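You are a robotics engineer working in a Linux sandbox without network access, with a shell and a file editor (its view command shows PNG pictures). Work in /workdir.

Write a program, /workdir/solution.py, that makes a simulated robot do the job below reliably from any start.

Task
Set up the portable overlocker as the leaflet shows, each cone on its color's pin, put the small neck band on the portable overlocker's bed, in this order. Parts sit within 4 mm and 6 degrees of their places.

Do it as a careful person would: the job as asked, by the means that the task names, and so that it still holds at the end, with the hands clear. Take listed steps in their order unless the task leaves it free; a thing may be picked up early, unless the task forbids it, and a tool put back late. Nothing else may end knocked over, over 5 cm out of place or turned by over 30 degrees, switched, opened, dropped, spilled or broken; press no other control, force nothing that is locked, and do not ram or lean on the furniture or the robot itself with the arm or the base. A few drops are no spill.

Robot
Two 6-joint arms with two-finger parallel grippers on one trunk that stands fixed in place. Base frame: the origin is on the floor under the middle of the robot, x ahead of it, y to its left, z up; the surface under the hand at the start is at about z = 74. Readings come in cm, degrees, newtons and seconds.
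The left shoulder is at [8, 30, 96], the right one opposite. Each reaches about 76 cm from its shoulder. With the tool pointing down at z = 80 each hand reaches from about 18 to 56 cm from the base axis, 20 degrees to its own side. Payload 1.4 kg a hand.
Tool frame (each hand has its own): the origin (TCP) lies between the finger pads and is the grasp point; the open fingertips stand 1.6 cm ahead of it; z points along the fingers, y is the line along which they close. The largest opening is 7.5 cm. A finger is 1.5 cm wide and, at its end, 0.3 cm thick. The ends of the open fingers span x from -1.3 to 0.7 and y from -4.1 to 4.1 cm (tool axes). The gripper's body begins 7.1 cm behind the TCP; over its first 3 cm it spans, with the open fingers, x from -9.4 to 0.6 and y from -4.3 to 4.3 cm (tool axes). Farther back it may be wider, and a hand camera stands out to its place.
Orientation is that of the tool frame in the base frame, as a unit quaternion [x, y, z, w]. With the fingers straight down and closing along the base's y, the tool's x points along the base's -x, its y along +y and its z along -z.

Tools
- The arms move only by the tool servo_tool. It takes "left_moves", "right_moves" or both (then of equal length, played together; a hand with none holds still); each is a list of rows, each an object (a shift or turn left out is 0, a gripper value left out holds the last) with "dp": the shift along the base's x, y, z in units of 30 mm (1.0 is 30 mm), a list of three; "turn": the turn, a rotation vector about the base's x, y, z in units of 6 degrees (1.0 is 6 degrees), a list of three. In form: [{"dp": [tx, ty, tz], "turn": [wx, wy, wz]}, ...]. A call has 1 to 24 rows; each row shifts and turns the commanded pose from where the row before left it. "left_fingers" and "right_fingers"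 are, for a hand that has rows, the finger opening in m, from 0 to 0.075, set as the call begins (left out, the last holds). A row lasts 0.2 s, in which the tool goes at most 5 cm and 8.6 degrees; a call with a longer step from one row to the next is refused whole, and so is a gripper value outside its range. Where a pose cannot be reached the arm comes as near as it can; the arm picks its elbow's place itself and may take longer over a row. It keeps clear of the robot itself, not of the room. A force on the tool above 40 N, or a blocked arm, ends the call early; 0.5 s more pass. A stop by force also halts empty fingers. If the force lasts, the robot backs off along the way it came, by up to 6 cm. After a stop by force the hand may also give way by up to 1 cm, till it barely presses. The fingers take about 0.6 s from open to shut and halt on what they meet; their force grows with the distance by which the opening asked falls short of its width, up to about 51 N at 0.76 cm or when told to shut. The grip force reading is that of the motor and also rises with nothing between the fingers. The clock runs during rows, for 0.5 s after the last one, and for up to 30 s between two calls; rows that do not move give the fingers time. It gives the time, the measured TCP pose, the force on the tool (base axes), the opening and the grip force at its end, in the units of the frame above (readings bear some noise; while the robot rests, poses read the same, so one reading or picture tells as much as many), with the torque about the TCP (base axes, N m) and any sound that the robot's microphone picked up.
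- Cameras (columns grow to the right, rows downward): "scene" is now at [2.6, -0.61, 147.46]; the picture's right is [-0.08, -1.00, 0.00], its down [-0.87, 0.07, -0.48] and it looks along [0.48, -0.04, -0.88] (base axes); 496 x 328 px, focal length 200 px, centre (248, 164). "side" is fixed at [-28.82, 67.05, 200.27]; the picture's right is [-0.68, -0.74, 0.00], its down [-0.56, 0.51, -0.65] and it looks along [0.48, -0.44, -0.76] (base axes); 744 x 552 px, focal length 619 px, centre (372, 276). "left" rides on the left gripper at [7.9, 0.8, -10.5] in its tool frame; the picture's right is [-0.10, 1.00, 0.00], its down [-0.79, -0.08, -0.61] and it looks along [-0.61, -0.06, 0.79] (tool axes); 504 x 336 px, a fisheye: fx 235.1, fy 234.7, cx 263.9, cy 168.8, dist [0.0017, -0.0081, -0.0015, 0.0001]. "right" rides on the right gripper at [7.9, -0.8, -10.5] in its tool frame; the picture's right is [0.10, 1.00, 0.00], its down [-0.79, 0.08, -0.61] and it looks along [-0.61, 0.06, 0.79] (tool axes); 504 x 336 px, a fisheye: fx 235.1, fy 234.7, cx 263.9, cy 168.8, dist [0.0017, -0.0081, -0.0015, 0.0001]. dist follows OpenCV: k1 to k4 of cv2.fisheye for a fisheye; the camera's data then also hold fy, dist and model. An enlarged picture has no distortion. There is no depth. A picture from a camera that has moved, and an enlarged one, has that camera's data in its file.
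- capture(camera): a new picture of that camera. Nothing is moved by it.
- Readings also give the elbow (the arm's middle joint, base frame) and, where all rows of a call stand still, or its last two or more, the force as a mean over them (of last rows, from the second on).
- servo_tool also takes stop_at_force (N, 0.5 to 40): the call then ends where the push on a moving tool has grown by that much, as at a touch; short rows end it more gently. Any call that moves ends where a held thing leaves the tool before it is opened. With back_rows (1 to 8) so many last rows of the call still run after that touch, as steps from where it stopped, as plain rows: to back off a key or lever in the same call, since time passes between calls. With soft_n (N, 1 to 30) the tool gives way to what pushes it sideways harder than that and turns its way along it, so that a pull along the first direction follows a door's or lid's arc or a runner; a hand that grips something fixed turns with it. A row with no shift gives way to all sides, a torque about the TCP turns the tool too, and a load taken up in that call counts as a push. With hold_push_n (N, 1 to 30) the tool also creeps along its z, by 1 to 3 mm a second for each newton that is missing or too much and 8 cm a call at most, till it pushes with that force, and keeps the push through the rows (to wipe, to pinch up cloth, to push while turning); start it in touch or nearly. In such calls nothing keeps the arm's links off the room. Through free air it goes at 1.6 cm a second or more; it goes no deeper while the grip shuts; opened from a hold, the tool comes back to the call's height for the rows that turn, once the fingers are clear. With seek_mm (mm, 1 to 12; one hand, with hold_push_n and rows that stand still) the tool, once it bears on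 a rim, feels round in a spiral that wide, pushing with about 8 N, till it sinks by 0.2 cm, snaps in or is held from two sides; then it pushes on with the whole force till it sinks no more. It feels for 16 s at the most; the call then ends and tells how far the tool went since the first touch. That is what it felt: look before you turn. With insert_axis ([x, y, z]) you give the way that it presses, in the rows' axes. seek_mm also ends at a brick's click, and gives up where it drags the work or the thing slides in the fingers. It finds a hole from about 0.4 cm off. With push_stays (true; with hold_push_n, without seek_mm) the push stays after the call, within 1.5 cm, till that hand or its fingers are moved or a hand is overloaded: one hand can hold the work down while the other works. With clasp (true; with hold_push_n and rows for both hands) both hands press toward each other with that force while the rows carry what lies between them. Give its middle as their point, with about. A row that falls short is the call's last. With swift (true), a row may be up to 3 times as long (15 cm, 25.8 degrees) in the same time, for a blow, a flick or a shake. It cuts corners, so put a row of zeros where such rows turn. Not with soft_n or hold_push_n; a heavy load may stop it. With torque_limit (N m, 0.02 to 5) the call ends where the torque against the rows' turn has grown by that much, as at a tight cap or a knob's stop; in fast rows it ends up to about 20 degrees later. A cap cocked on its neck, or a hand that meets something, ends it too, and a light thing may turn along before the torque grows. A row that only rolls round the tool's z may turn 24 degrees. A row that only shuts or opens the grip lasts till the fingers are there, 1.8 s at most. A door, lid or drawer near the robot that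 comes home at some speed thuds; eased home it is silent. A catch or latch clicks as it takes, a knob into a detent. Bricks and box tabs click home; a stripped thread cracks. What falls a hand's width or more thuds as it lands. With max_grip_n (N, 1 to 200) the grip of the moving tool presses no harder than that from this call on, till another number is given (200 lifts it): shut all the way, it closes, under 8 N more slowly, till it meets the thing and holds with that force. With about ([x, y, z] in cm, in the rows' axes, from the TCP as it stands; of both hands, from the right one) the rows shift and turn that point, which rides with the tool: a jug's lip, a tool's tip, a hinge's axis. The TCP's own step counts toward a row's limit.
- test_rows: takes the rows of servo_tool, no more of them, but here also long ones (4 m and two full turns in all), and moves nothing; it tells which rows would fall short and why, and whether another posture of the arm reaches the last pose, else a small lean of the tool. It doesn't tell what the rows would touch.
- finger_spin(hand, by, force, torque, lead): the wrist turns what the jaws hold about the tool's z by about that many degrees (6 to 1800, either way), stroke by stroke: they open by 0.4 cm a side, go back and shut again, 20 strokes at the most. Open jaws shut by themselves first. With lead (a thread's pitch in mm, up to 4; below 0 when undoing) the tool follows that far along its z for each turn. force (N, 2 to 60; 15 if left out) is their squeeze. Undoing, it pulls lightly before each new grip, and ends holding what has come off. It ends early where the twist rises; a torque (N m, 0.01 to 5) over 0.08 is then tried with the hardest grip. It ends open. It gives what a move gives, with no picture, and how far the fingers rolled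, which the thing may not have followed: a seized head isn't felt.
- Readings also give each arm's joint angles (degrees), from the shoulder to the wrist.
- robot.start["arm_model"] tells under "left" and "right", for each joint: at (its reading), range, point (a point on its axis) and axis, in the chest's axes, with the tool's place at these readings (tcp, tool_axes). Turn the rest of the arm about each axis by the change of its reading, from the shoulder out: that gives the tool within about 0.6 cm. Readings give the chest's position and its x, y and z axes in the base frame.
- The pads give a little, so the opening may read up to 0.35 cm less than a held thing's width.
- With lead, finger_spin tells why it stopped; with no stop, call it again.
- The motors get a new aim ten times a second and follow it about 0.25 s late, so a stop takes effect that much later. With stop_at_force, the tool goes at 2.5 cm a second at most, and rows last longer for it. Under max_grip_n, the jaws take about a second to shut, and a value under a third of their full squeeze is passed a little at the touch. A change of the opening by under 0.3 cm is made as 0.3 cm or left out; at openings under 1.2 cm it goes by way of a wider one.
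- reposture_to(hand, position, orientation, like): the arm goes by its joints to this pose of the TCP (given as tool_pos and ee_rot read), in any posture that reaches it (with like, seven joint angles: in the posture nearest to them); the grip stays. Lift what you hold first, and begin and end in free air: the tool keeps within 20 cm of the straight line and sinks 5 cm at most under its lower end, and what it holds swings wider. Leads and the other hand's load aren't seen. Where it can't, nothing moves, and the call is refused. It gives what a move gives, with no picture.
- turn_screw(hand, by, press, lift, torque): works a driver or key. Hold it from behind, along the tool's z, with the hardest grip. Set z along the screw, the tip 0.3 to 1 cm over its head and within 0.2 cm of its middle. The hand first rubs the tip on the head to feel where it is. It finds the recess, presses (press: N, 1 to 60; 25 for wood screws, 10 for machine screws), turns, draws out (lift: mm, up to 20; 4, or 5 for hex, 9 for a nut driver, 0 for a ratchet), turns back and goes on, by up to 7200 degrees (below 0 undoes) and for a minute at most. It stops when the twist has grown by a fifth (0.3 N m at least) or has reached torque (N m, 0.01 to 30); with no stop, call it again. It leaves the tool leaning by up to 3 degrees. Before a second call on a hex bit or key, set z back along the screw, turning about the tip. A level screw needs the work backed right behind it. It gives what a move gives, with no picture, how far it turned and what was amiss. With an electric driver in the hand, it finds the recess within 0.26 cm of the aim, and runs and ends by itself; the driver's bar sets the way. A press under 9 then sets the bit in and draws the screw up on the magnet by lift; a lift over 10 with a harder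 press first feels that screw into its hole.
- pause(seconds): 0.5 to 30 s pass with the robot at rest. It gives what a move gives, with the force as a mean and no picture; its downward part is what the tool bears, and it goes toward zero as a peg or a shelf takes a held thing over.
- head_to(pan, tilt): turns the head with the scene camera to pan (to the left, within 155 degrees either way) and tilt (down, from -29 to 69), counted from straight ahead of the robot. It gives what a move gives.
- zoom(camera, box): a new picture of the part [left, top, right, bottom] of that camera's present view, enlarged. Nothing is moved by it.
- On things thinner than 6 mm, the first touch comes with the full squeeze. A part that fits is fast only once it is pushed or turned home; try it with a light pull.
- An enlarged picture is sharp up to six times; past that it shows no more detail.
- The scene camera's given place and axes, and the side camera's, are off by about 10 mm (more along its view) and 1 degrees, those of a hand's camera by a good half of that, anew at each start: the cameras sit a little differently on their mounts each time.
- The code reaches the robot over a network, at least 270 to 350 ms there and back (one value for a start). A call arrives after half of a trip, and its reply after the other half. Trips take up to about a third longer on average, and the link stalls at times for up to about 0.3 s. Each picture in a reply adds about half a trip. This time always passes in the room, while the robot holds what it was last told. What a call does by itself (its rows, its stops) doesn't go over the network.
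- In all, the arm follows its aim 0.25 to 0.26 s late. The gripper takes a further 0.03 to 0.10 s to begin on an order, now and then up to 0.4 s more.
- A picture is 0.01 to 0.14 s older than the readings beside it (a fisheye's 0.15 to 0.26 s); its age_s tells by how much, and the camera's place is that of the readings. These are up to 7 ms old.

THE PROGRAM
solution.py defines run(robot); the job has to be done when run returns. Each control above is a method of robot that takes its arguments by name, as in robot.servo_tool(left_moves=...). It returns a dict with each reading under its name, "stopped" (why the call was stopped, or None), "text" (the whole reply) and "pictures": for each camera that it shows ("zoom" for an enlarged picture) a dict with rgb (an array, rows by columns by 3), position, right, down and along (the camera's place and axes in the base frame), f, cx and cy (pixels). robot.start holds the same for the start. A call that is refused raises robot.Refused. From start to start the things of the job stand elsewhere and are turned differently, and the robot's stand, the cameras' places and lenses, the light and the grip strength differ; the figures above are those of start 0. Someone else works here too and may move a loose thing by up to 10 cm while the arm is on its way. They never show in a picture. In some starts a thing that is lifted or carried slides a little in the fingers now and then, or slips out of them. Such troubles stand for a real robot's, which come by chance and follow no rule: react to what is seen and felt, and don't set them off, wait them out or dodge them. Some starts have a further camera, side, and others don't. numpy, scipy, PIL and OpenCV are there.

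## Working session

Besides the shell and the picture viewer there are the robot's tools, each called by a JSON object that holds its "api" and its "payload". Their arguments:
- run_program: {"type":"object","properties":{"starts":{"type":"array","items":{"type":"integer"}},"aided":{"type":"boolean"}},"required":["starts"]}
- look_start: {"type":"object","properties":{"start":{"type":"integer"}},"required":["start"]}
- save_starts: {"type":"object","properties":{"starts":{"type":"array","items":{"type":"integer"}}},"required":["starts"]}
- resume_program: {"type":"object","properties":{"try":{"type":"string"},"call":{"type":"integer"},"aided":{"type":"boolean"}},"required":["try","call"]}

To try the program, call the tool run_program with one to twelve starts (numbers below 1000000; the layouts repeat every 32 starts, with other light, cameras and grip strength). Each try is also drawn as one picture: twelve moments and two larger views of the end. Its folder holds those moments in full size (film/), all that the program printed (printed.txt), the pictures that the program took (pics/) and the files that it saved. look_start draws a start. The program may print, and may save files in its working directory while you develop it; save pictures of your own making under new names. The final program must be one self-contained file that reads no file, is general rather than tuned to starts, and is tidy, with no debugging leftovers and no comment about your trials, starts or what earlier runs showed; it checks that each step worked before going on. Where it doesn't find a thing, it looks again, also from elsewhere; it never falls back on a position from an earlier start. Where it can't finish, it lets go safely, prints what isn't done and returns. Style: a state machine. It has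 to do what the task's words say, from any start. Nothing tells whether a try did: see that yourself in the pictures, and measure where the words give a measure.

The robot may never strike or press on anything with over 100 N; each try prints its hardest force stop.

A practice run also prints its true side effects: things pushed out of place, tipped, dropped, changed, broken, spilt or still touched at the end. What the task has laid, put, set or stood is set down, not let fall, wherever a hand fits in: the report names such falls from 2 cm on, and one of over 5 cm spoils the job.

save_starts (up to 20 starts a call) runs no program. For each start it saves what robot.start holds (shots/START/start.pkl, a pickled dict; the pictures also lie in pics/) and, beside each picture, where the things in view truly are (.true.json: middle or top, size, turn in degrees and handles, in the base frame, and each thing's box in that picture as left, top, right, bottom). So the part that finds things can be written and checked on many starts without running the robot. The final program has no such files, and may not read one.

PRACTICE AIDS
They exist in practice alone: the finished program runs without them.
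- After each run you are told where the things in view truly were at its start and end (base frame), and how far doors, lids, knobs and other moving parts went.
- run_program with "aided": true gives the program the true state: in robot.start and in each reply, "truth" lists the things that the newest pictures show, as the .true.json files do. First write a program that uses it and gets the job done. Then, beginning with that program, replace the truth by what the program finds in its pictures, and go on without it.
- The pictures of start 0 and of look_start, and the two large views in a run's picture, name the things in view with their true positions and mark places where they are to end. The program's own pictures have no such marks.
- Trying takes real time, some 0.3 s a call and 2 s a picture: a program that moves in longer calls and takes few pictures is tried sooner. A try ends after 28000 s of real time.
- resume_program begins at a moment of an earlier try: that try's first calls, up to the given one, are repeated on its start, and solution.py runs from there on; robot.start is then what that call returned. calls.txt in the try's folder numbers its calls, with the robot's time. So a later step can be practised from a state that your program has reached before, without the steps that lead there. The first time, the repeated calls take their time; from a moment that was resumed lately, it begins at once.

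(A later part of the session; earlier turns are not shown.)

View /workdir/tmp/v.png

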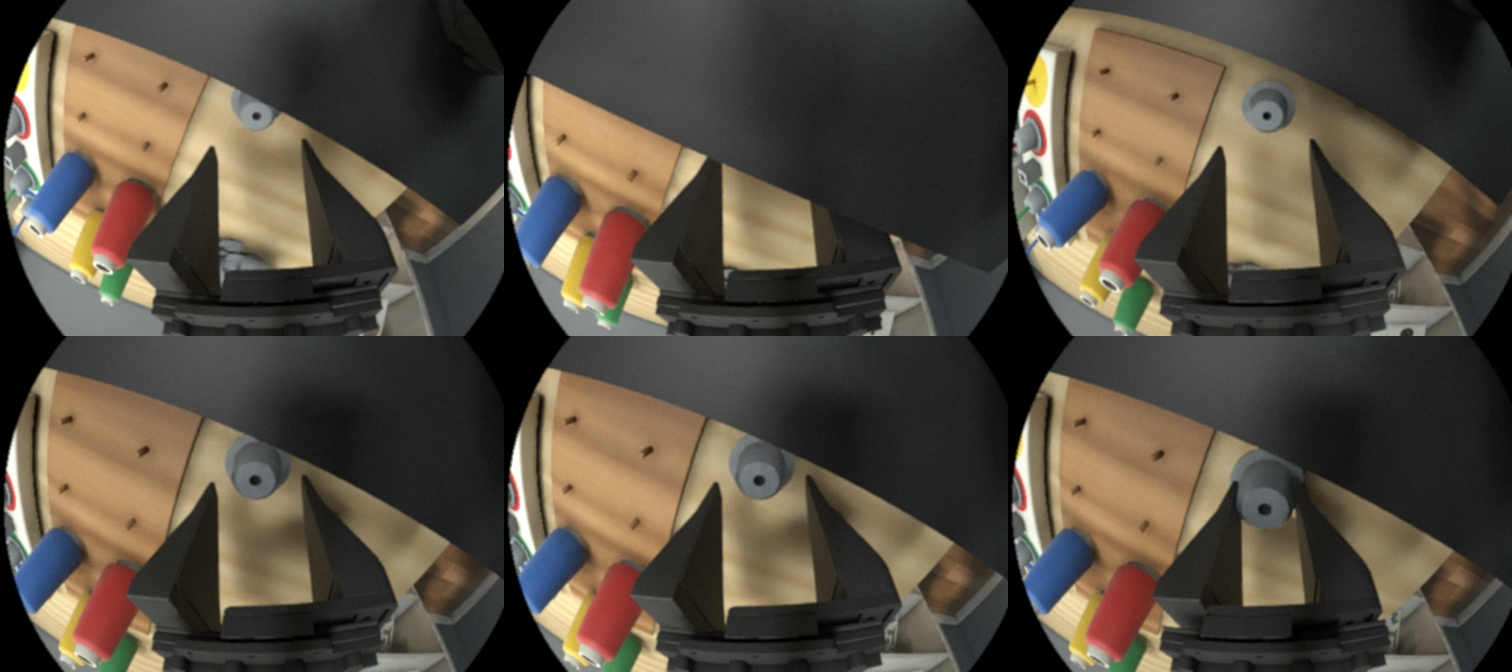

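View /workdir/tmp/v2.png

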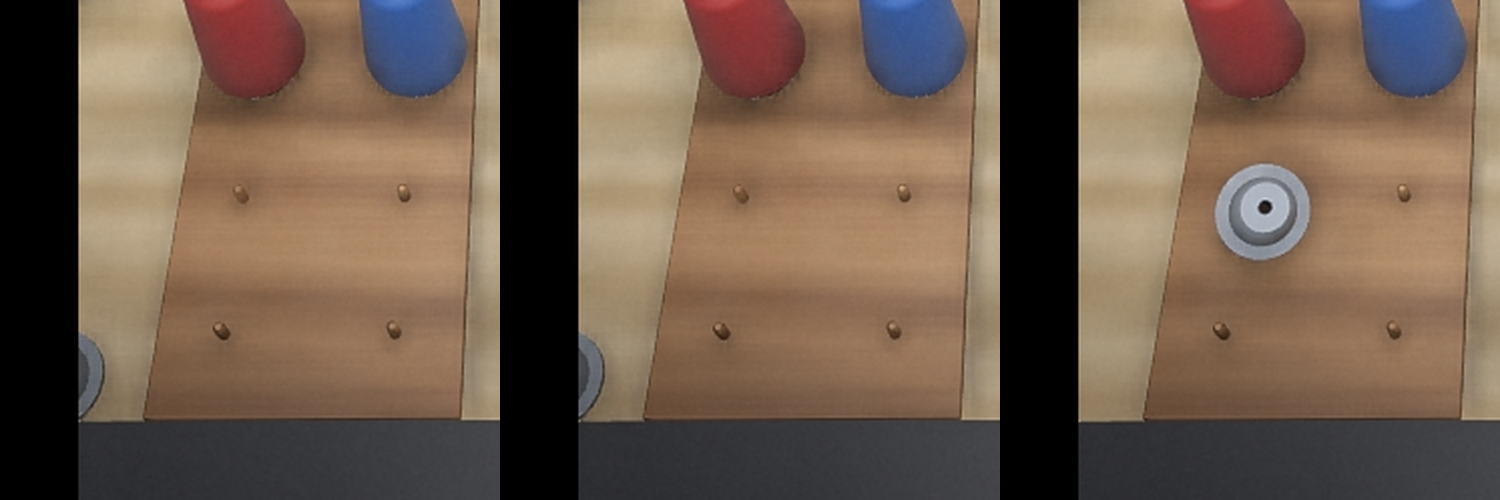

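```bash
cd /workdir && cat src/f_parts.py src/g_plan.py
```

```text
# --------------------------------------------------------------------------- how each thing is taken

SHUT = 0.12  # fingers closer than this hold nothing
BOX_FALLS = (90 * X, 180 * X, 90 * Y)  # on its side, on its top, on its end


class Grasp:
    """A tool pose in a part's frame; the fingers meet it at width and come with gap to spare on each side.

    Its cost counts always, its sway only when the part is seated with it. One that tips lets a leaning part down as it opens.
    As it leaves a part that has play in its seat, the hand shuns the shapes which that may sweep.
    """

    def __init__(self, spot, R, width, cost, gap=1.0, finger_point=(-0.1, 0, 1.1), sway=0.0, tips=False, shuns=()):
        self.pose = Pose(spot - R @ finger_point, R)
        self.width, self.cost, self.sway, self.tips, self.shuns = width, cost, sway, tips, shuns
        self.opening = min(width + 2 * gap, MAX_OPENING)

    def holds(self, opening):
        return max(self.width - 0.8, SHUT) < opening < self.width + 0.8

    def at(self, pose):
        """The same grasp as it truly came about."""
        other = copy(self)
        other.pose = pose
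        return other


class Kind:
    """What all parts of one sort have in common.

    It is known by the shape that shows most of its colour; falls are the turns by which it may lie otherwise than upright.
    A part with a stand cannot stand upright without it; one that is let go with its lean falls upright.
    A holed one has nothing but two holes in its underside to tell that from its top.
    """

    def __init__(self, shapes, turns, grasps, lift, squeeze, showy=0, falls=(), lean=None, stand=None, soft=False, holed=False):
        self.body, self.grasps, self.lift, self.squeeze = Body(shapes), grasps, lift, squeeze
        self.round, self.boxy, self.stand, self.soft, self.holed = turns > 2, falls is BOX_FALLS, stand, soft, holed
        self.symmetries = about(2, np.arange(turns) * 360 / turns)
        low, high = self.body.bounds()
        self.middle, self.skin = (low + high) / 2, skin_points(self.body)
        self.showy, self.colour = shapes[showy], shapes[showy].colour.replace('pale', 'white')
        self.mark = (self.showy.low + self.showy.high) / 2
        self.rests = [self.touching(turn) for turn in (0 * X, *falls)]
        self.leans = [self.touching(lean * X)] if lean else []

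    def touching(self, turn):
        """The pose in which the part, so turned, touches the level zero."""
        R = spin(turn)
        return Pose(-min(self.skin @ R[2]) * Z, R)

    def settled(self, pose):
        """How the part lies after it is let go on the table in this pose."""
        foot = min(pose(self.skin), key=lambda point: point[2])
        return Pose(foot, spin_onto(pose.R[:, 2], Z)) @ Pose(-foot) @ pose if 10 < pose.tilt < 60 else pose

    def unspun(self, covariance, pose):
        """The covariance of a pose without the turn that does not show on a round part."""
        flat = turned(np.diag([1, 1, 1, 1, 1, 0.01 if self.round else 1]), pose.R)
        return flat @ covariance @ flat

    def rolled(self, pose, angle):
        """The pose turned about the part's long middle line."""
        return pose @ Pose(self.middle, spin(angle * X)) @ Pose(-self.middle)

    def turnings(self, rest, step):
        """The distinct orientations of a rest, in steps about the vertical."""
        period = 360 if 1 < rest.tilt < 179 else step if self.round else 180
        return about(2, np.arange(0, period, step)) @ rest.R


def skin_points(body):
    """Points spread over the body's edges and sides."""
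    eyes = 500 * np.array([X, Y, X + Y, X - Y, Z + 0.01 * X])
    points = np.vstack([s.outline(eye)[:, :3] for s in body.shapes if s.weight for eye in eyes])
    chosen, room = [], np.full(len(points), np.inf)
    while room.max() > 1.1:
        chosen.append(points[room.argmax()])
        room = np.minimum(room, np.linalg.norm(points - chosen[-1], axis=1))
    return np.array(chosen)


def lean_cost(tilt, best):
    return ((tilt - best) / 60) ** 2


def fallen_box_grasps(x, width, height):
    """Across a box that lies on its side, and one that lies on its top."""
    side, top = (90, (x, 1.3 - width / 2, height / 2), height), (180, (0, 0, 2.3), width)
    return [Grasp(spot, spin(turn * X) @ aimed(yaw, tilt), span, 1.5 + lean_cost(tilt, 0) / 2, 0.9, (-0.2, 0, FINGER_TIP))
            for yaw, turn, spot, span in ((0, *side), (180, *side), (0, *top)) for tilt in range(-50, 51, 10)]


def holder_kind():
    grasps = [Grasp(1.75 * Z, aimed(0, tilt), 3.3, lean_cost(tilt, 15), 0.9) for tilt in range(-90, 91, 10)]
    grasps += [Grasp(0.15 * Z, aimed(0, tilt), 4.75, 2.0, 0.9) for tilt in range(130, 231, 20)]
    return Kind(holder_shapes(), 36, grasps, 3.0, 15, 1, falls=(110.6 * X, 180 * X), lean=38)


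def cone_kind(colour):
    grasps = [Grasp(height * Z, aimed(0, tilt), width, lean_cost(tilt, 25) + cost, 0.9)
              for height, width, cost in ((7.6, 4.5, 0), (5.2, 4.95, 0.5)) for tilt in range(-80, 91, 10)]
    grasps += [Grasp(height * Z, aimed(0, sign * tilt), width, 1.5 + tilt / 100, 0.9)
               for height, width in ((5.2, 4.95), (3.4, 5.3)) for tilt in range(100, 151, 10) for sign in (1, -1)]
    return Kind(cone_shapes(colour), 36, grasps, 3.0, 20, falls=(95.5 * X,))


def extension_kind():
    grasps = [Grasp((x, 0, 6.2), aimed(0, tilt), 5.5, lean_cost(tilt, 10) + abs(x) / 2, 0.9,
                    (0.6 if tilt >= 0 else -0.45, 0, FINGER_TIP))
              for x in (0, -2) for tilt in range(-40, 51, 10)]
    grasps += [Grasp((-6, 0, 3.65), aimed(0, tilt), 5.5, 1.5, 0.9) for tilt in range(60, 121, 15)]
    return Kind(extension_shapes(), 2, grasps + fallen_box_grasps(0, 5.5, 7.3), 3.0, 45, falls=BOX_FALLS, lean=25, holed=True)


def catcher_kind():
    grasps = [Grasp((x, y, 2.8), aimed(0, tilt), 0.25, lean_cost(tilt, 15) + abs(x) / 6, 0.7)
              for x in (0, -1.5, -3) for y in (-2.12, 2.12) for tilt in range(-40, 61, 10)]
    grasps += [Grasp((x, y, 2.9), aimed(90, tilt), 0.25, lean_cost(tilt, 15) + 0.8 + abs(y) / 2, 0.7)
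               for x in (-5.37, 5.37) for y in (0, -0.5) for tilt in range(-40, 51, 5)]
    grasps += [Grasp((x, y, 2.9), aimed(90, tilt), 0.25, 1.5 + y, 2.4, tips=True)
               for x in (-5.37, 5.37) for y in (0.4, 0.8) for tilt in range(19, 30, 2)]
    return Kind(catcher_shapes(), 2, grasps + fallen_box_grasps(-5.0, 4.5, 4.0), 3.0, 30, falls=BOX_FALLS, lean=30)


def tree_kind():
    play = [Box((-14, 14), (-2.5, 2.5), (27.2, 30)), Box((-13.5, 13.5), (-1.2, 1.2), (26.4, 27.4))]  # what the bar may sweep
    grasps = [Grasp((x, 0, 27.9), aimed(0, tilt), 1.4, lean_cost(tilt, 30) + abs(x) / 3, 1.1, (-0.3, 0, 0.8), 4.0)
              for x in (0, -2.6) for tilt in range(-40, 81, 10)]
    grasps += [Grasp(height * Z, aimed(yaw, tilt), width, lean_cost(tilt, 70) + cost, 1.0, (-0.4, 0, depth), shuns=play)
               for height, width, depth, cost in ((15.0, 1.45, 0.3, 0), (11.0, 0.9, 0.7, 0.5))
               for yaw in range(0, 180, 10) for tilt in (55, 62, 69, 76, 83, 90)]
    grasps += [Grasp(15.0 * Z, aimed(yaw, tilt), 1.45, lean_cost(tilt, 80) + 1.5, 0.8, (-0.2, 0, FINGER_TIP - 0.15), shuns=play)
               for yaw in range(60, 121, 10) for tilt in (62, 69, 76, 83, 90)]  # shallow, for a tree that has fallen
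    return Kind(tree_shapes(), 2, grasps, 5.5, 45, 5, falls=(90 * X,), stand=block_shapes())


def band_kind():
    grasps = [Grasp(0.5 * Z, aimed(0, tilt), 0.6, lean_cost(tilt, 0), 3.4, (0.6 if tilt >= 0 else -0.45, 0, FINGER_TIP))
              for tilt in range(-30, 41, 10)]
    return Kind(band_shapes(), 2, grasps, 6.0, 45, soft=True)


# --------------------------------------------------------------------------- planning

FAR = 3.0  # clearance beyond this counts for nothing


class Reach:
    """One arm's geometry: its true tool pose is its reading plus error modes whose sizes are learnt on the way."""

    def __init__(self, side):
        self.side, self.disfavour = side, 0.0  # the extra cost of an arm that has had setbacks with the present part
        count = Posture(side, np.zeros(6)).error_modes().shape[-1]
        self.errors, self.doubt = np.r_[USUAL_SAG, np.zeros(count - 2)], np.eye(count)

    def true_poses(self, posture):
        twists = posture.error_modes() @ self.errors
        return posture.p + twists[:, :3], spins(twists[:, 3:]) @ posture.R

    def joints_to(self, p, R):
        """The joint readings at which the tool truly has these poses, and their room to their limits."""
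        joints, room = joints_for(self.side, p, R)
        for _ in range(2):
            twists = Posture(self.side, joints).error_modes() @ self.errors
            joints, room = joints_for(self.side, p - twists[:, :3], spins(-twists[:, 3:]) @ R)
        return joints, room

    def balls(self, joints, opening, load=None):
        """Centres and radii of the links, the hand and the points of its load, for each row of joints."""
        posture = Posture(self.side, joints)
        p, R = self.true_poses(posture)
        hand = hand_balls(self.side, round(opening, 1))
        if load is not None:
            hand = np.vstack([hand, np.c_[load, np.zeros(len(load))]])
        centres = p[:, None] + hand[:, :3] @ R.transpose(0, 2, 1)
        return np.concatenate([posture.link_balls(), centres], 1), np.r_[LINK_RADII, hand[:, 3]]

    def body(self, joints, opening):
        """The arm as an obstacle to the other one."""
        centres, radii = self.balls(joints, opening)
        chosen = radii > 0.35
        return Body([Balls(centres[0, chosen], radii[chosen] + 1.0)])

    def clearance(self, joints, opening, obstacles, load=None, part=None):
        """The least gap to the obstacles and the arm's own foot; a part may lie closer, between the fingers."""
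        centres, radii = self.balls(joints, opening, load)
        posture = Posture(self.side, joints)
        points, sizes = centres.reshape(-1, 3), np.tile(radii, len(centres))
        distances = sizes + FAR
        for body in obstacles:
            body.limit(points, distances)
        if part is not None:
            own = sizes + FAR
            part.limit(points, own)
            distances = np.minimum(distances, own + np.where(sizes < 0.7, 0.5, 0))
        gaps = (distances - sizes).reshape(len(centres), -1).min(1)
        foot = np.tile(arm_base(self.side), (len(centres), 1, 1))
        own = np.concatenate([foot, foot - 7 * Z, centres[:, :3]], 1)
        hand = np.arange(len(radii)) >= len(LINK_RADII) - 4
        apart = np.linalg.norm(centres[:, hand, None] - own[:, None], axis=-1) - radii[hand, None] - 6.0
        radius = ((posture.wrist - arm_base(self.side)) * posture.outward).sum(1)
        return np.min([gaps, apart.min((1, 2)), radius - 9], axis=0)


class Site:
    """A tool pose at a part, with the way by which the open hand comes or leaves."""

    def __init__(self, tool, way, cost):
        self.tool, self.way, self.cost = tool, way, cost


APPROACH = 7.0


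def best_site(reach, kind, grasp, pose, rise, obstacles, leaving):
    """The best way to have the grasp on a part at this pose, such that it can rise by so much in the hand."""
    frames = pose.R @ kind.symmetries
    p, R = pose.p + frames @ grasp.pose.p, frames @ grasp.pose.R
    if joints_for(reach.side, p, R)[1].max() < -8:
        return None
    joints, room = reach.joints_to(p, R)
    raised, raised_room = reach.joints_to(p + rise * Z, R)
    room = np.minimum(room, raised_room)
    keep = np.flatnonzero(room > 1)
    if not len(keep):
        return None
    part, swept = kind.body.at(pose), [Body(grasp.shuns, pose)] if leaving and grasp.shuns else []
    gap = reach.clearance(joints[keep], grasp.opening, obstacles, part=part)
    keep, gap = keep[gap > 0.1], gap[gap > 0.1]
    if not len(keep):
        return None
    p, R, joints, raised, room = p[keep], R[keep], joints[keep], raised[keep], room[keep]
    for share in (0.3, 0.65, 1.0):
        gap = np.minimum(gap, reach.clearance(joints + share * (raised - joints), grasp.width, obstacles) - 0.2 * share)
    strain = 0.6 * (joints[:, 4] / 80) ** 2 + 0.3 * (joints[:, 5] / 110) ** 2 + 0.8 * ramp(raised[:, 2], 52, 30) ** 2
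    best = None
    for way in (-R[:, :, 2], unit(Z - R[:, :, 2]), np.tile(Z, (len(p), 1))):
        away_room = reach.joints_to(p + APPROACH * way, R)[1]
        least = gap
        for share in (0.15, 0.35, 0.65, 1.0):
            along = reach.joints_to(p + share * APPROACH * way, R)[0]
            least = np.minimum(least, reach.clearance(along, grasp.opening, obstacles + swept, part=part) - 0.3 * share)
        slack = np.minimum(room, away_room)
        cost = strain + 3 * ramp(least, 1.3, 0.1) ** 2 + 0.3 * ramp(least, FAR, 0) + 2 * ramp(slack, 14, 1) ** 2
        cost[(least < 0.1) | (slack < 1)] = np.inf
        k = cost.argmin()
        if cost[k] < (best.cost if best else np.inf):
            best = Site(Pose(p[k], R[k]), APPROACH * way[k], cost[k])
    return best


class Hold:
    """An arm's grasp on a part at one site; without a site the part is in the hand already."""

    def __init__(self, arm, grasp, site, cost):
        self.arm, self.grasp, self.site, self.cost = arm, grasp, site, cost

    def body(self):
        """The arm as it stands at the site."""
        joints = self.arm.joints_to(self.site.tool.p[None], self.site.tool.R[None])[0]
        return self.arm.body(joints, self.grasp.opening)


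class Leg:
    """What is done in one grasp: the part is taken by the pick and brought to the target, at the place.

    The target is its seat, a spot on the table, or a pose in the air where the taker takes it over.
    """

    def __init__(self, pick, target, place, cost, final=False, taker=None):
        self.arm, self.grasp, self.pick = pick.arm, pick.grasp, pick.site
        self.target, self.place, self.cost, self.final, self.taker = target, place, cost, final, taker


class Planner:
    """Plans how a part gets from where it is to its seat, over which it needs room to rise."""

    def __init__(self, arms, kind, start, goal, rise, obstacles, held=None):
        self.arms, self.kind, self.obstacles, self.held = arms, kind, obstacles, held
        self.start, self.goal, self.rise = start, goal, rise
        self.options = [(arm, grasp) for grasp in sorted(kind.grasps, key=lambda g: g.cost) for arm in arms]
        self.pick, self.place = lru_cache(None)(self.pick), lru_cache(None)(self.place)

    def hold(self, arm, grasp, pose, rise, cost, others=()):
        site = best_site(arm, self.kind, grasp, pose, rise, [*self.obstacles, *others], pose is self.goal)
        return site and Hold(arm, grasp, site, cost + site.cost)

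    def pick(self, arm, grasp):
        """The hold at the start; it costs more where other things hide the part from the hand's camera."""
        hold = self.held or self.hold(arm, grasp, self.start, self.kind.lift, grasp.cost + arm.disfavour)
        if hold and hold.site:
            points, eye = self.start(self.kind.skin[:30]), hold.site.tool(arm.mount.p) + 0.38 * hold.site.way
            hidden = np.any([body.hides(points, eye) for body in self.obstacles[1:]], axis=0)
            hold.cost += 2.5 * ramp(hidden.mean(), 0.45, 0.9)
        return hold

    def place(self, arm, grasp):
        return (grasp.tips or self.goal.tilt < 10) and self.hold(arm, grasp, self.goal, self.rise, grasp.sway)

    def direct(self):
        best = None
        for arm, grasp in [(self.held.arm, self.held.grasp)] if self.held else self.options:
            bound = best.cost if best else np.inf
            pick = grasp.cost + grasp.sway < bound and self.pick(arm, grasp)
            place = pick and pick.cost + grasp.sway < bound and self.place(arm, grasp)
            if place and pick.cost + place.cost < bound:
                best = Leg(pick, self.goal, place.site, pick.cost + place.cost, final=True)
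        return best

    def few(self, thorough, find, extra):
        """The cheapest few holds of each arm at each width, with grasps that differ."""
        chosen, (count, apart) = [], (20, 8) if thorough else (5, 17)
        for hold in sorted(filter(None, (find(*option) for option in self.options)), key=lambda h: h.cost + extra(h)):
            own = [h.grasp.pose for h in chosen if h.arm is hold.arm and h.grasp.width == hold.grasp.width]
            if len(own) < count and all(norm(hold.grasp.pose.twist_to(pose) * [6, 6, 6, 1, 1, 1]) > apart for pose in own):
                chosen.append(Hold(hold.arm, hold.grasp, hold.site, hold.cost + extra(hold)))
        return chosen

    def cheapest(self, holds, pose, rise, bound, others=()):
        """The best of these holds that also serves at the pose, and how it does, if cheaper than bound."""
        best = None
        for hold in holds:
            there = hold.cost < bound and self.hold(hold.arm, hold.grasp, pose, rise, hold.cost, others)
            if there and there.cost < bound:
                best, bound = (hold, there), there.cost
        return best or (None, None)

    def detour(self, stops, aloft, thorough, bound):
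        """The first leg of the best plan with a change of grasp at one of the stops, if cheaper than bound.

        A thorough search tries more holds, and in the air lets the taker choose first.
        """
        picks = [self.held] if self.held else self.few(thorough, self.pick, lambda hold: 0)
        places = self.few(thorough, self.place, lambda hold: hold.grasp.cost)
        best, rise = None, 0.0 if aloft else self.kind.lift
        for stop, taker in product(stops, self.arms):
            takes = [hold for hold in places if hold.arm is taker]
            gives = [hold for hold in picks if not (aloft and hold.arm is taker)]
            if not takes or not gives:
                continue
            first = thorough and aloft and self.cheapest(takes, stop, rise, bound)[1]
            pick, down = self.cheapest(gives, stop, rise, bound - takes[0].cost, [first.body()] if first else [])
            up = down and self.cheapest(takes, self.kind.settled(stop), rise, bound - down.cost,
                                        [down.body()] if aloft else [])[1]
            if up and aloft:
                down = self.hold(pick.arm, pick.grasp, stop, rise, pick.cost, [up.body()])
            if up and down and down.cost + up.cost < bound:
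                bound = down.cost + up.cost
                best = Leg(pick, stop, down.site, bound + DETOUR_COST, taker=up if aloft else None)
        return best

    def plan(self, table_stops, air_stops):
        best = self.direct()
        for thorough, (stops, aloft) in product((False, True), ((table_stops, False), (air_stops, True))):
            if not best or not thorough and best.cost > 3.5 + 4 * (not best.final):
                best = self.detour(stops, aloft, thorough, best.cost - DETOUR_COST if best else np.inf) or best
        return best


DETOUR_COST = 1.0
JOINT_TRAVEL = np.array([0.7, 0.7, 0.6, 0.4, 0.3, 0.2])  # roughly the hand's way in cm per degree
PATH_MARGIN = 2.0
OVER_TABLE = 27.0  # from this x on, a load is carried well inside the table's front edge


def travel(a, b):
    return np.linalg.norm((a - b) * JOINT_TRAVEL, axis=-1)


class Course:
    """The search for joint waypoints from start to goal that keep clear of the obstacles and tip the hand little."""

    def __init__(self, reach, start, goal, opening, obstacles, load):
        self.side, self.ends, self.margin = reach.side, np.array([start, goal]), PATH_MARGIN
        self.clearance = lambda joints: reach.clearance(joints, opening, obstacles, load)
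        ends = Posture(self.side, self.ends)
        self.end_gaps, self.end_ups = self.clearance(self.ends), ends.R[:, 2]
        self.brink = -np.inf if load is None else min(ends.p[:, 0].min() - 2, OVER_TABLE)
        self.tipping = angle_between(*self.end_ups) + (110 if load is None else 60)

    def strays(self, joints):
        """Whether the hand is tipped far from how it is at the ends, the arm needlessly stretched, or a load off the table."""
        posture = Posture(self.side, joints)
        tipped = np.degrees(np.arccos(np.clip(posture.R[:, 2] @ self.end_ups.T, -1, 1))).sum(1)
        return (tipped > self.tipping) | (joints[:, 2] < min(self.ends[:, 2].min() - 8, 45)) | (posture.p[:, 0] < self.brink)

    def free_share(self, a, b):
        """How much of the way from a to b is clear; near the ends less room has to do."""
        count = int(travel(a, b)) + 1
        joints = a + np.outer(np.arange(1, count + 1) / count, b - a)
        needed = (self.end_gaps + 0.12 * travel(joints[:, None], self.ends)).min(1) - 0.15
        blocked = (self.clearance(joints) < np.minimum(needed, self.margin)) | self.strays(joints)
        return blocked.argmax() / count if blocked.any() else 1.0

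    def passable(self, a, b):
        return self.free_share(a, b) == 1

    def arches(self):
        """Ways that go up, across and down, the shortest first."""
        ends, paths = Posture(self.side, self.ends), []
        for rise, back, level in product((4, 8, 13, 19, 26, 34), (0, 8), (0, 1)):
            heights = rise + level * (ends.p[:, 2].max() - ends.p[:, 2])
            shifts = np.outer(heights, Z) - back * ends.outward
            (low, low_room), (high, room) = (joints_for(self.side, ends.p + k * shifts, ends.R) for k in (0.4, 1))
            if min(*low_room, *room) > 3:
                paths.append(np.array([self.ends[0], low[0], high[0], high[1], low[1], self.ends[1]]))
        return sorted(paths, key=lambda path: travel(path[1:], path[:-1]).sum())

    def landmarks(self, generator, count):
        """Random postures round the straight way, mostly over it and nearer to the robot; some lie close to its ends."""
        shares = generator.uniform(-0.3, 1.3, (count, 1))
        way = Posture(self.side, self.ends[0] + np.clip(shares, 0, 1) * (self.ends[1] - self.ends[0]))
        scale = np.where(np.abs(shares - 0.5) > 0.5, generator.uniform(0.1, 0.7, (count, 1)), 1)
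        p = way.p + scale * generator.uniform([-25, -15, -4], [12, 15, 30], (count, 3))
        R = spins(scale * generator.normal(0, [10, 10, 35], (count, 3))) @ way.R
        joints, room = joints_for(self.side, p, R)
        return joints[(room > 4) & ~self.strays(joints)]

    def grown(self, generator, tries):
        """A way where two random trees from the ends meet, or None."""
        trees = [[[end]] for end in self.ends]
        for turn, target in enumerate(self.landmarks(generator, 4 * tries)[:tries]):
            joined = []
            for tree in trees[::1 if turn % 2 else -1]:
                branch = tree[travel(np.array([path[-1] for path in tree]), target).argmin()]
                share = self.free_share(branch[-1], target)
                target = branch[-1] + (1 if share == 1 else 0.7 * share) * (target - branch[-1])
                if travel(branch[-1], target) < 1 and share < 1:
                    break
                tree.append(branch + [target])
                joined.append(share == 1)
            if joined[1:] == [True]:
                return trees[0][-1] + trees[1][-1][-2::-1]
        return None

    def shortened(self, path, generator, tries):
        path = list(path)
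        for _ in range(tries):
            if len(path) > 2:
                i, j = np.sort(generator.choice(len(path) - 1, 2, replace=False))
                a, b = (path[k] + np.clip(generator.uniform(-0.5, 1.5), 0, 1) * (path[k + 1] - path[k]) for k in (i, j))
                if self.passable(a, b):
                    path = path[:i + 1] + [a, b] + path[j + 1:]
                    path = path[:1] + [q for p, q in zip(path, path[1:]) if travel(p, q) > 1e-6]
        return path

    def find(self, generator, margin):
        self.margin = margin
        for path in [self.ends, *self.arches()]:
            if all(self.passable(path[k], path[k + 1]) for k in np.argsort(-travel(path[1:], path[:-1]))):
                return list(path)
        for share, self.brink in ((1.4, self.brink), (0.9, self.brink), (1.2, -np.inf), (0.5, -np.inf)):
            self.margin = share * margin
            path = self.grown(generator, 700)
            if path is not None:
                return self.shortened(path, generator, 120)
        return None
```

```bash
cd /workdir && cat src/h_survey.py
```

```text
# --------------------------------------------------------------------------- finding things in the scene camera's view

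TABLE_TOP, BOARD = 74.0, 0.8
FARTHEST = 79.0  # no hand can take what lies farther ahead


def peaks(share, radius, count):
    """Pixels at the middles of the thickest patches, a radius apart."""
    heap = cv2.GaussianBlur(share[::2, ::2].astype(np.float32), (0, 0), radius / 5)
    floor, found = max(0.3 * heap.max(), 0.02), []
    while len(found) < count and heap.max() > floor:
        spot = cv2.minMaxLoc(heap)[3]
        found.append(2 * np.array(spot))
        cv2.circle(heap, spot, radius // 2, 0, -1)
    return found


def patches(mask, least):
    """The pixels of each connected patch of at least this size, the largest first."""
    _, labels, stats, _ = cv2.connectedComponentsWithStats(mask.astype(np.uint8))
    areas = stats[1:, cv2.CC_STAT_AREA]
    return [np.argwhere(labels == k + 1)[:, ::-1] for k in np.argsort(-areas) if areas[k] >= least]


def grown(mask, radius):
    return cv2.distanceTransform(1 - mask.astype(np.uint8), cv2.DIST_L2, 3) <= radius


def opened(mask, radius):
    """The part of the mask that is at least twice the radius wide."""
    return grown(~grown(~mask, radius), radius)


def closed(mask, radius):
    return ~opened(~mask, radius)


def table_in(picture, machine):
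    """The table top's ranges in x and y, from the wood on all sides of the machine."""
    wood = opened((picture.colour('wood') > 0.5) & (picture.value > 0.3), 3)
    top = patches(wood | picture.silhouette(machine, 8), 0)[0]
    x, y, _ = picture.on_level(top[wood[top[:, 1], top[:, 0]]], TABLE_TOP).T
    near, far = np.percentile(x[np.abs(y) < 30], [0.5, 99.7])
    return np.array([(near, far), np.percentile(y[np.abs(x - far + 8) < 6], [0.3, 99.7])])


def over_table(picture, table, height=0.0):
    """A mask of the pixels that show what lies over the table at this height."""
    rows, columns = picture.free.shape
    spots = picture.on_level(np.dstack(np.meshgrid(np.arange(1, columns, 3), np.arange(1, rows, 3))), TABLE_TOP + height)
    inside = ((spots[..., :2] > table[:, 0]) & (spots[..., :2] < table[:, 1])).all(2)
    return cv2.resize(inside.astype(np.uint8), (columns, rows), interpolation=cv2.INTER_NEAREST) > 0


def likely_poses(picture, body, guesses, span, turn, others):
    """Scores and poses, the best first: each guess slid and turned until its colours fill its outline."""
    slides = np.linspace(-span, span, 11)
    twists = np.array([(x, y, 0, 0, 0, w) for x in slides for y in slides for w in {-turn, 0, turn}])
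    results = []
    for guess in guesses:
        pivot = guess(np.mean(body.bounds(), 0))
        edges = Edges(picture, body.at(guess), others, pivot)
        if len(edges) > 10:
            width = np.clip(0.2 * span * np.median(np.linalg.norm(edges.motion_across[:, :2], axis=1)), 2, 7)
            scores = edges.contrast(twists, width) / (edges.weights[~edges.crease].sum() + 8)
            results.append((scores.max(), guess.moved(twists[scores.argmax()], pivot)))
    return sorted(results, key=lambda result: -result[0])


def find_machine(picture, machine):
    """The machine's fit, searched round the teal patches."""
    head = np.array([0.2, -19.5, 24])
    spots = picture.on_level(peaks(picture.colour('teal'), 60, 3), TABLE_TOP + head[2])
    guesses = [upright(spot, yaw) @ Pose(-head) for spot in spots for yaw in range(0, 360, 12)]
    fits = []
    for _, pose in likely_poses(picture, machine, guesses, 4.0, 4, [])[:4]:
        fits.append(fit_pose(machine.at(pose), [picture], spread(1.5, (1.2, 1.2, 3)), pivot=pose(MACHINE_MIDDLE)))
    return max(fits, key=lambda fit: fit.quality, default=None)


def likeness(picture, kind, fit, others):
    """How well a fitted part agrees with the picture: by its edges, by its colour within, and by how whole it shows."""
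    spots = picture.project(fit.pose(kind.skin))
    whole = ((spots > 0) & (spots < picture.free.shape[::-1])).all(1).mean()
    inside = picture.silhouette(Body([Hull(kind.showy.pieces[0])], fit.pose))
    pixels = np.argwhere(inside)[:, ::-1][::7]
    if len(pixels) < 5:
        return 0.0
    points = picture.pose.p + picture.rays(pixels) * norm(fit.pose(kind.mark) - picture.pose.p)
    seen = ~np.any([body.hides(points, picture.pose.p) for body in [*others, *picture.blockers]], axis=0)
    fill = picture.colour(kind.colour)[pixels[seen, 1], pixels[seen, 0]].sum() / (seen.sum() + 0.1 * len(seen))
    return fit.quality * float(ramp(fill, 0.15, 0.6) * ramp(whole, 0, 0.6))


def sight(picture, kind, pose, others):
    """The likeness and pose of a part that is expected to rest near this pose."""
    tilt = 5 if kind.round or pose.tilt > 45 else 1
    doubt = kind.unspun(spread((0.5, 0.5, 0.4), (tilt, tilt, 4)), pose)
    fit = fit_pose(kind.body.at(pose), [picture], doubt, others, pose(kind.middle))
    odds = 1.0 if pose.tilt < 45 else 0.85 ** (len(kind.rests) - 1) if kind.round else 0.92
    return odds * likeness(picture, kind, fit, others), fit.pose


def shows_holes(picture, pose):
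    """Whether the bed extension has two dark holes, as far apart as its pegs, where its underside is at this pose."""
    x, y = np.meshgrid(np.arange(-42, 43) / 5, np.arange(-12, 13) / 5)
    face = Picture.sample(picture.value, picture.project(pose(np.dstack([x, y, 0 * x])))) + 0.05
    around = np.minimum(*(cv2.morphologyEx(face, cv2.MORPH_CLOSE, np.ones(size)) for size in ((1, 11), (11, 1))))
    depth = cv2.dilate((1 - face / around)[5:-5, 5:-5], np.ones((3, 5)))
    return np.minimum(depth[:, :-60], depth[:, 60:]).max() > 0.17


class Impression:
    """What is kept of a picture to tell later where the same view has changed."""

    def __init__(self, picture):
        self.centre, self.tones = picture.c, np.log(cv2.GaussianBlur(picture.image, (0, 0), 1.5) + 25)

    def changes(self, before):
        warp = np.c_[np.eye(2), self.centre - before.centre]
        change = self.tones - cv2.warpAffine(before.tones, warp, self.tones.shape[1::-1], borderMode=cv2.BORDER_REPLICATE)
        return grown(opened(np.abs(change - np.median(change, (0, 1))).max(2) > 0.13, 3), 5)


def supports(picture, pixel, height, bodies):
    """The levels of the table and the bodies on which a point at this pixel may stand so high."""
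    levels = np.arange(TABLE_TOP + 14, TABLE_TOP + 1.5, -0.2)
    feet, gaps = picture.on_level(pixel, levels[:, None] + height) - height * Z, np.ones(len(levels))
    for body in bodies:
        body.limit(feet, gaps)
    return [TABLE_TOP + BOARD / 2, *levels[1:][np.diff((gaps < 0.1).astype(int)) > 0]]


def sightings(picture, kind, table, open_area, others, count, fallen):
    """Likenesses and poses, the best first, of where parts of this kind may lie; fallen ones also on the others."""
    mark, sizes = kind.mark, np.sort(kind.showy.high - kind.showy.low)
    scale = picture.f[0] / (picture.pose.p[2] - TABLE_TOP - mark[2])
    share = picture.colour(kind.colour)
    share = share * (open_area & ~opened(closed(share * open_area > 0.3, 6), 0.65 * scale * norm(sizes[:2])))
    guesses, table = [], np.minimum(table, [[FARTHEST], [np.inf]])
    for rest in kind.rests if fallen or kind.round else kind.rests[:1]:
        height = rest(mark)[2]
        for spot in peaks(share * over_table(picture, table, BOARD / 2 + height), int(np.clip(4 * sizes[2], 24, 45)), 20):
            guesses += [Pose(picture.on_level(spot, level + height) - R @ mark, R)
                        for level in supports(picture, spot, height, others if fallen else []) for R in kind.turnings(rest, 15)]
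    found = []
    for _, pose in likely_poses(picture, kind.body, guesses, np.clip(0.3 * sizes[2], 1.5, 3.5), 5, others):
        near = [(score, other) for score, other in found if norm(pose(mark) - other(mark)) < 2]
        if not any(score > 0.75 or angle_between(pose.R[:, 2], other.R[:, 2]) < 60 for score, other in near):
            found.append(sight(picture, kind, pose, others))
        if len(found) >= 4 + 5 * count or sum(score > 0.75 for score, _ in found) >= count:
            break
    score, pose = max(found, key=lambda result: result[0], default=(1, None))
    if score < 0.85 and not kind.round:
        found += [sight(picture, kind, pose @ Pose(slide * X), others) for slide in (-4.5, -3, -1.5, 1.5, 3, 4.5)]
    return sorted(found, key=lambda result: -result[0])


def heap_over(picture, pixels, slope):
    """A hull for an unknown thing that fills these pixels and rises from its near foot at this slope."""
    eye = picture.pose.p
    edge = cv2.convexHull(pixels)[:, 0]
    edge = np.vstack([a + np.outer(midpoints(int(norm(b - a)) + 1), b - a) for a, b in zip(edge, np.roll(edge, -1, 0))])
    feet = picture.on_level(edge, TABLE_TOP)
    bearing, radius = np.arctan2(*(feet - eye).T[1::-1]), np.hypot(*(feet - eye).T[:2])
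    nearest = np.where(np.abs(bearing[:, None] - bearing) < 0.01, radius, np.inf).min(1)
    share = slope * (radius - nearest) / (eye[2] - TABLE_TOP + slope * radius)
    return Body([Hull(np.vstack([feet[::12] - Z, (feet + share[:, None] * (eye - feet))[::12]]))])


def clutter_in(picture, table, open_area):
    """The pixels of each thing on the table that is neither wood nor a known part."""
    inner = table + [1.5, -1.5]
    backdrop = Body([Box(inner[0, 1] + np.array([-1, 0]), inner[1], (TABLE_TOP, TABLE_TOP + 32))])
    behind = picture.silhouette(backdrop) & (picture.value > 0.5)
    area, glare = open_area & (over_table(picture, inner) | behind), picture.rgb.max(2) >= CLIPPED
    odd = (picture.colour('wood') < 0.3) & ~glare & area
    odd |= closed(odd, 14) & glare & area
    within = over_table(picture, inner + [[6, 0], [0, 0]])
    return [pixels for pixels in patches(opened(closed(opened(odd, 1), 5), 7), 900) if within[tuple(pixels.T[::-1])].sum() > 300]


class BareTable:
    """Points of the table top, a centimetre apart, and how far each is from anything but bare table or a vacated area."""

    def __init__(self, picture, table, open_area, vacated):
        red, green, _ = cv2.split(cv2.GaussianBlur(picture.image, (0, 0), 2) + 1)
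        wood = (picture.colour('wood', 2) > 0.5) & open_area
        bare = wood & (green / red > np.median((green / red)[wood & over_table(picture, table)]) - 0.055) | vacated
        x, y = np.meshgrid(np.arange(*table[0]), np.arange(*table[1]))
        self.points = np.dstack([x, y, 0 * x + TABLE_TOP])
        free = np.pad(Picture.sample(bare.astype(np.uint8), picture.project(self.points)), 1)
        self.room = cv2.distanceTransform(free, cv2.DIST_L2, 3)[1:-1, 1:-1]

    def spots(self, outline, margin, near):
        """A few points, apart from each other and handy from near, round which the outline has this margin."""
        corners = cv2.convexHull(np.round(outline[:, :2] + 20).astype(np.int32))
        points = self.points[cv2.erode(self.room, cv2.fillConvexPoly(np.zeros((41, 41), np.uint8), corners, 1)) > margin]
        chosen = []
        while len(points) and len(chosen) < 4:
            chosen.append(points[np.argmin(np.linalg.norm(points - near, axis=1) + 3 * np.abs(points[:, 0] - 35))])
            points = points[np.linalg.norm(points - chosen[-1], axis=1) > 7]
        return chosen
```

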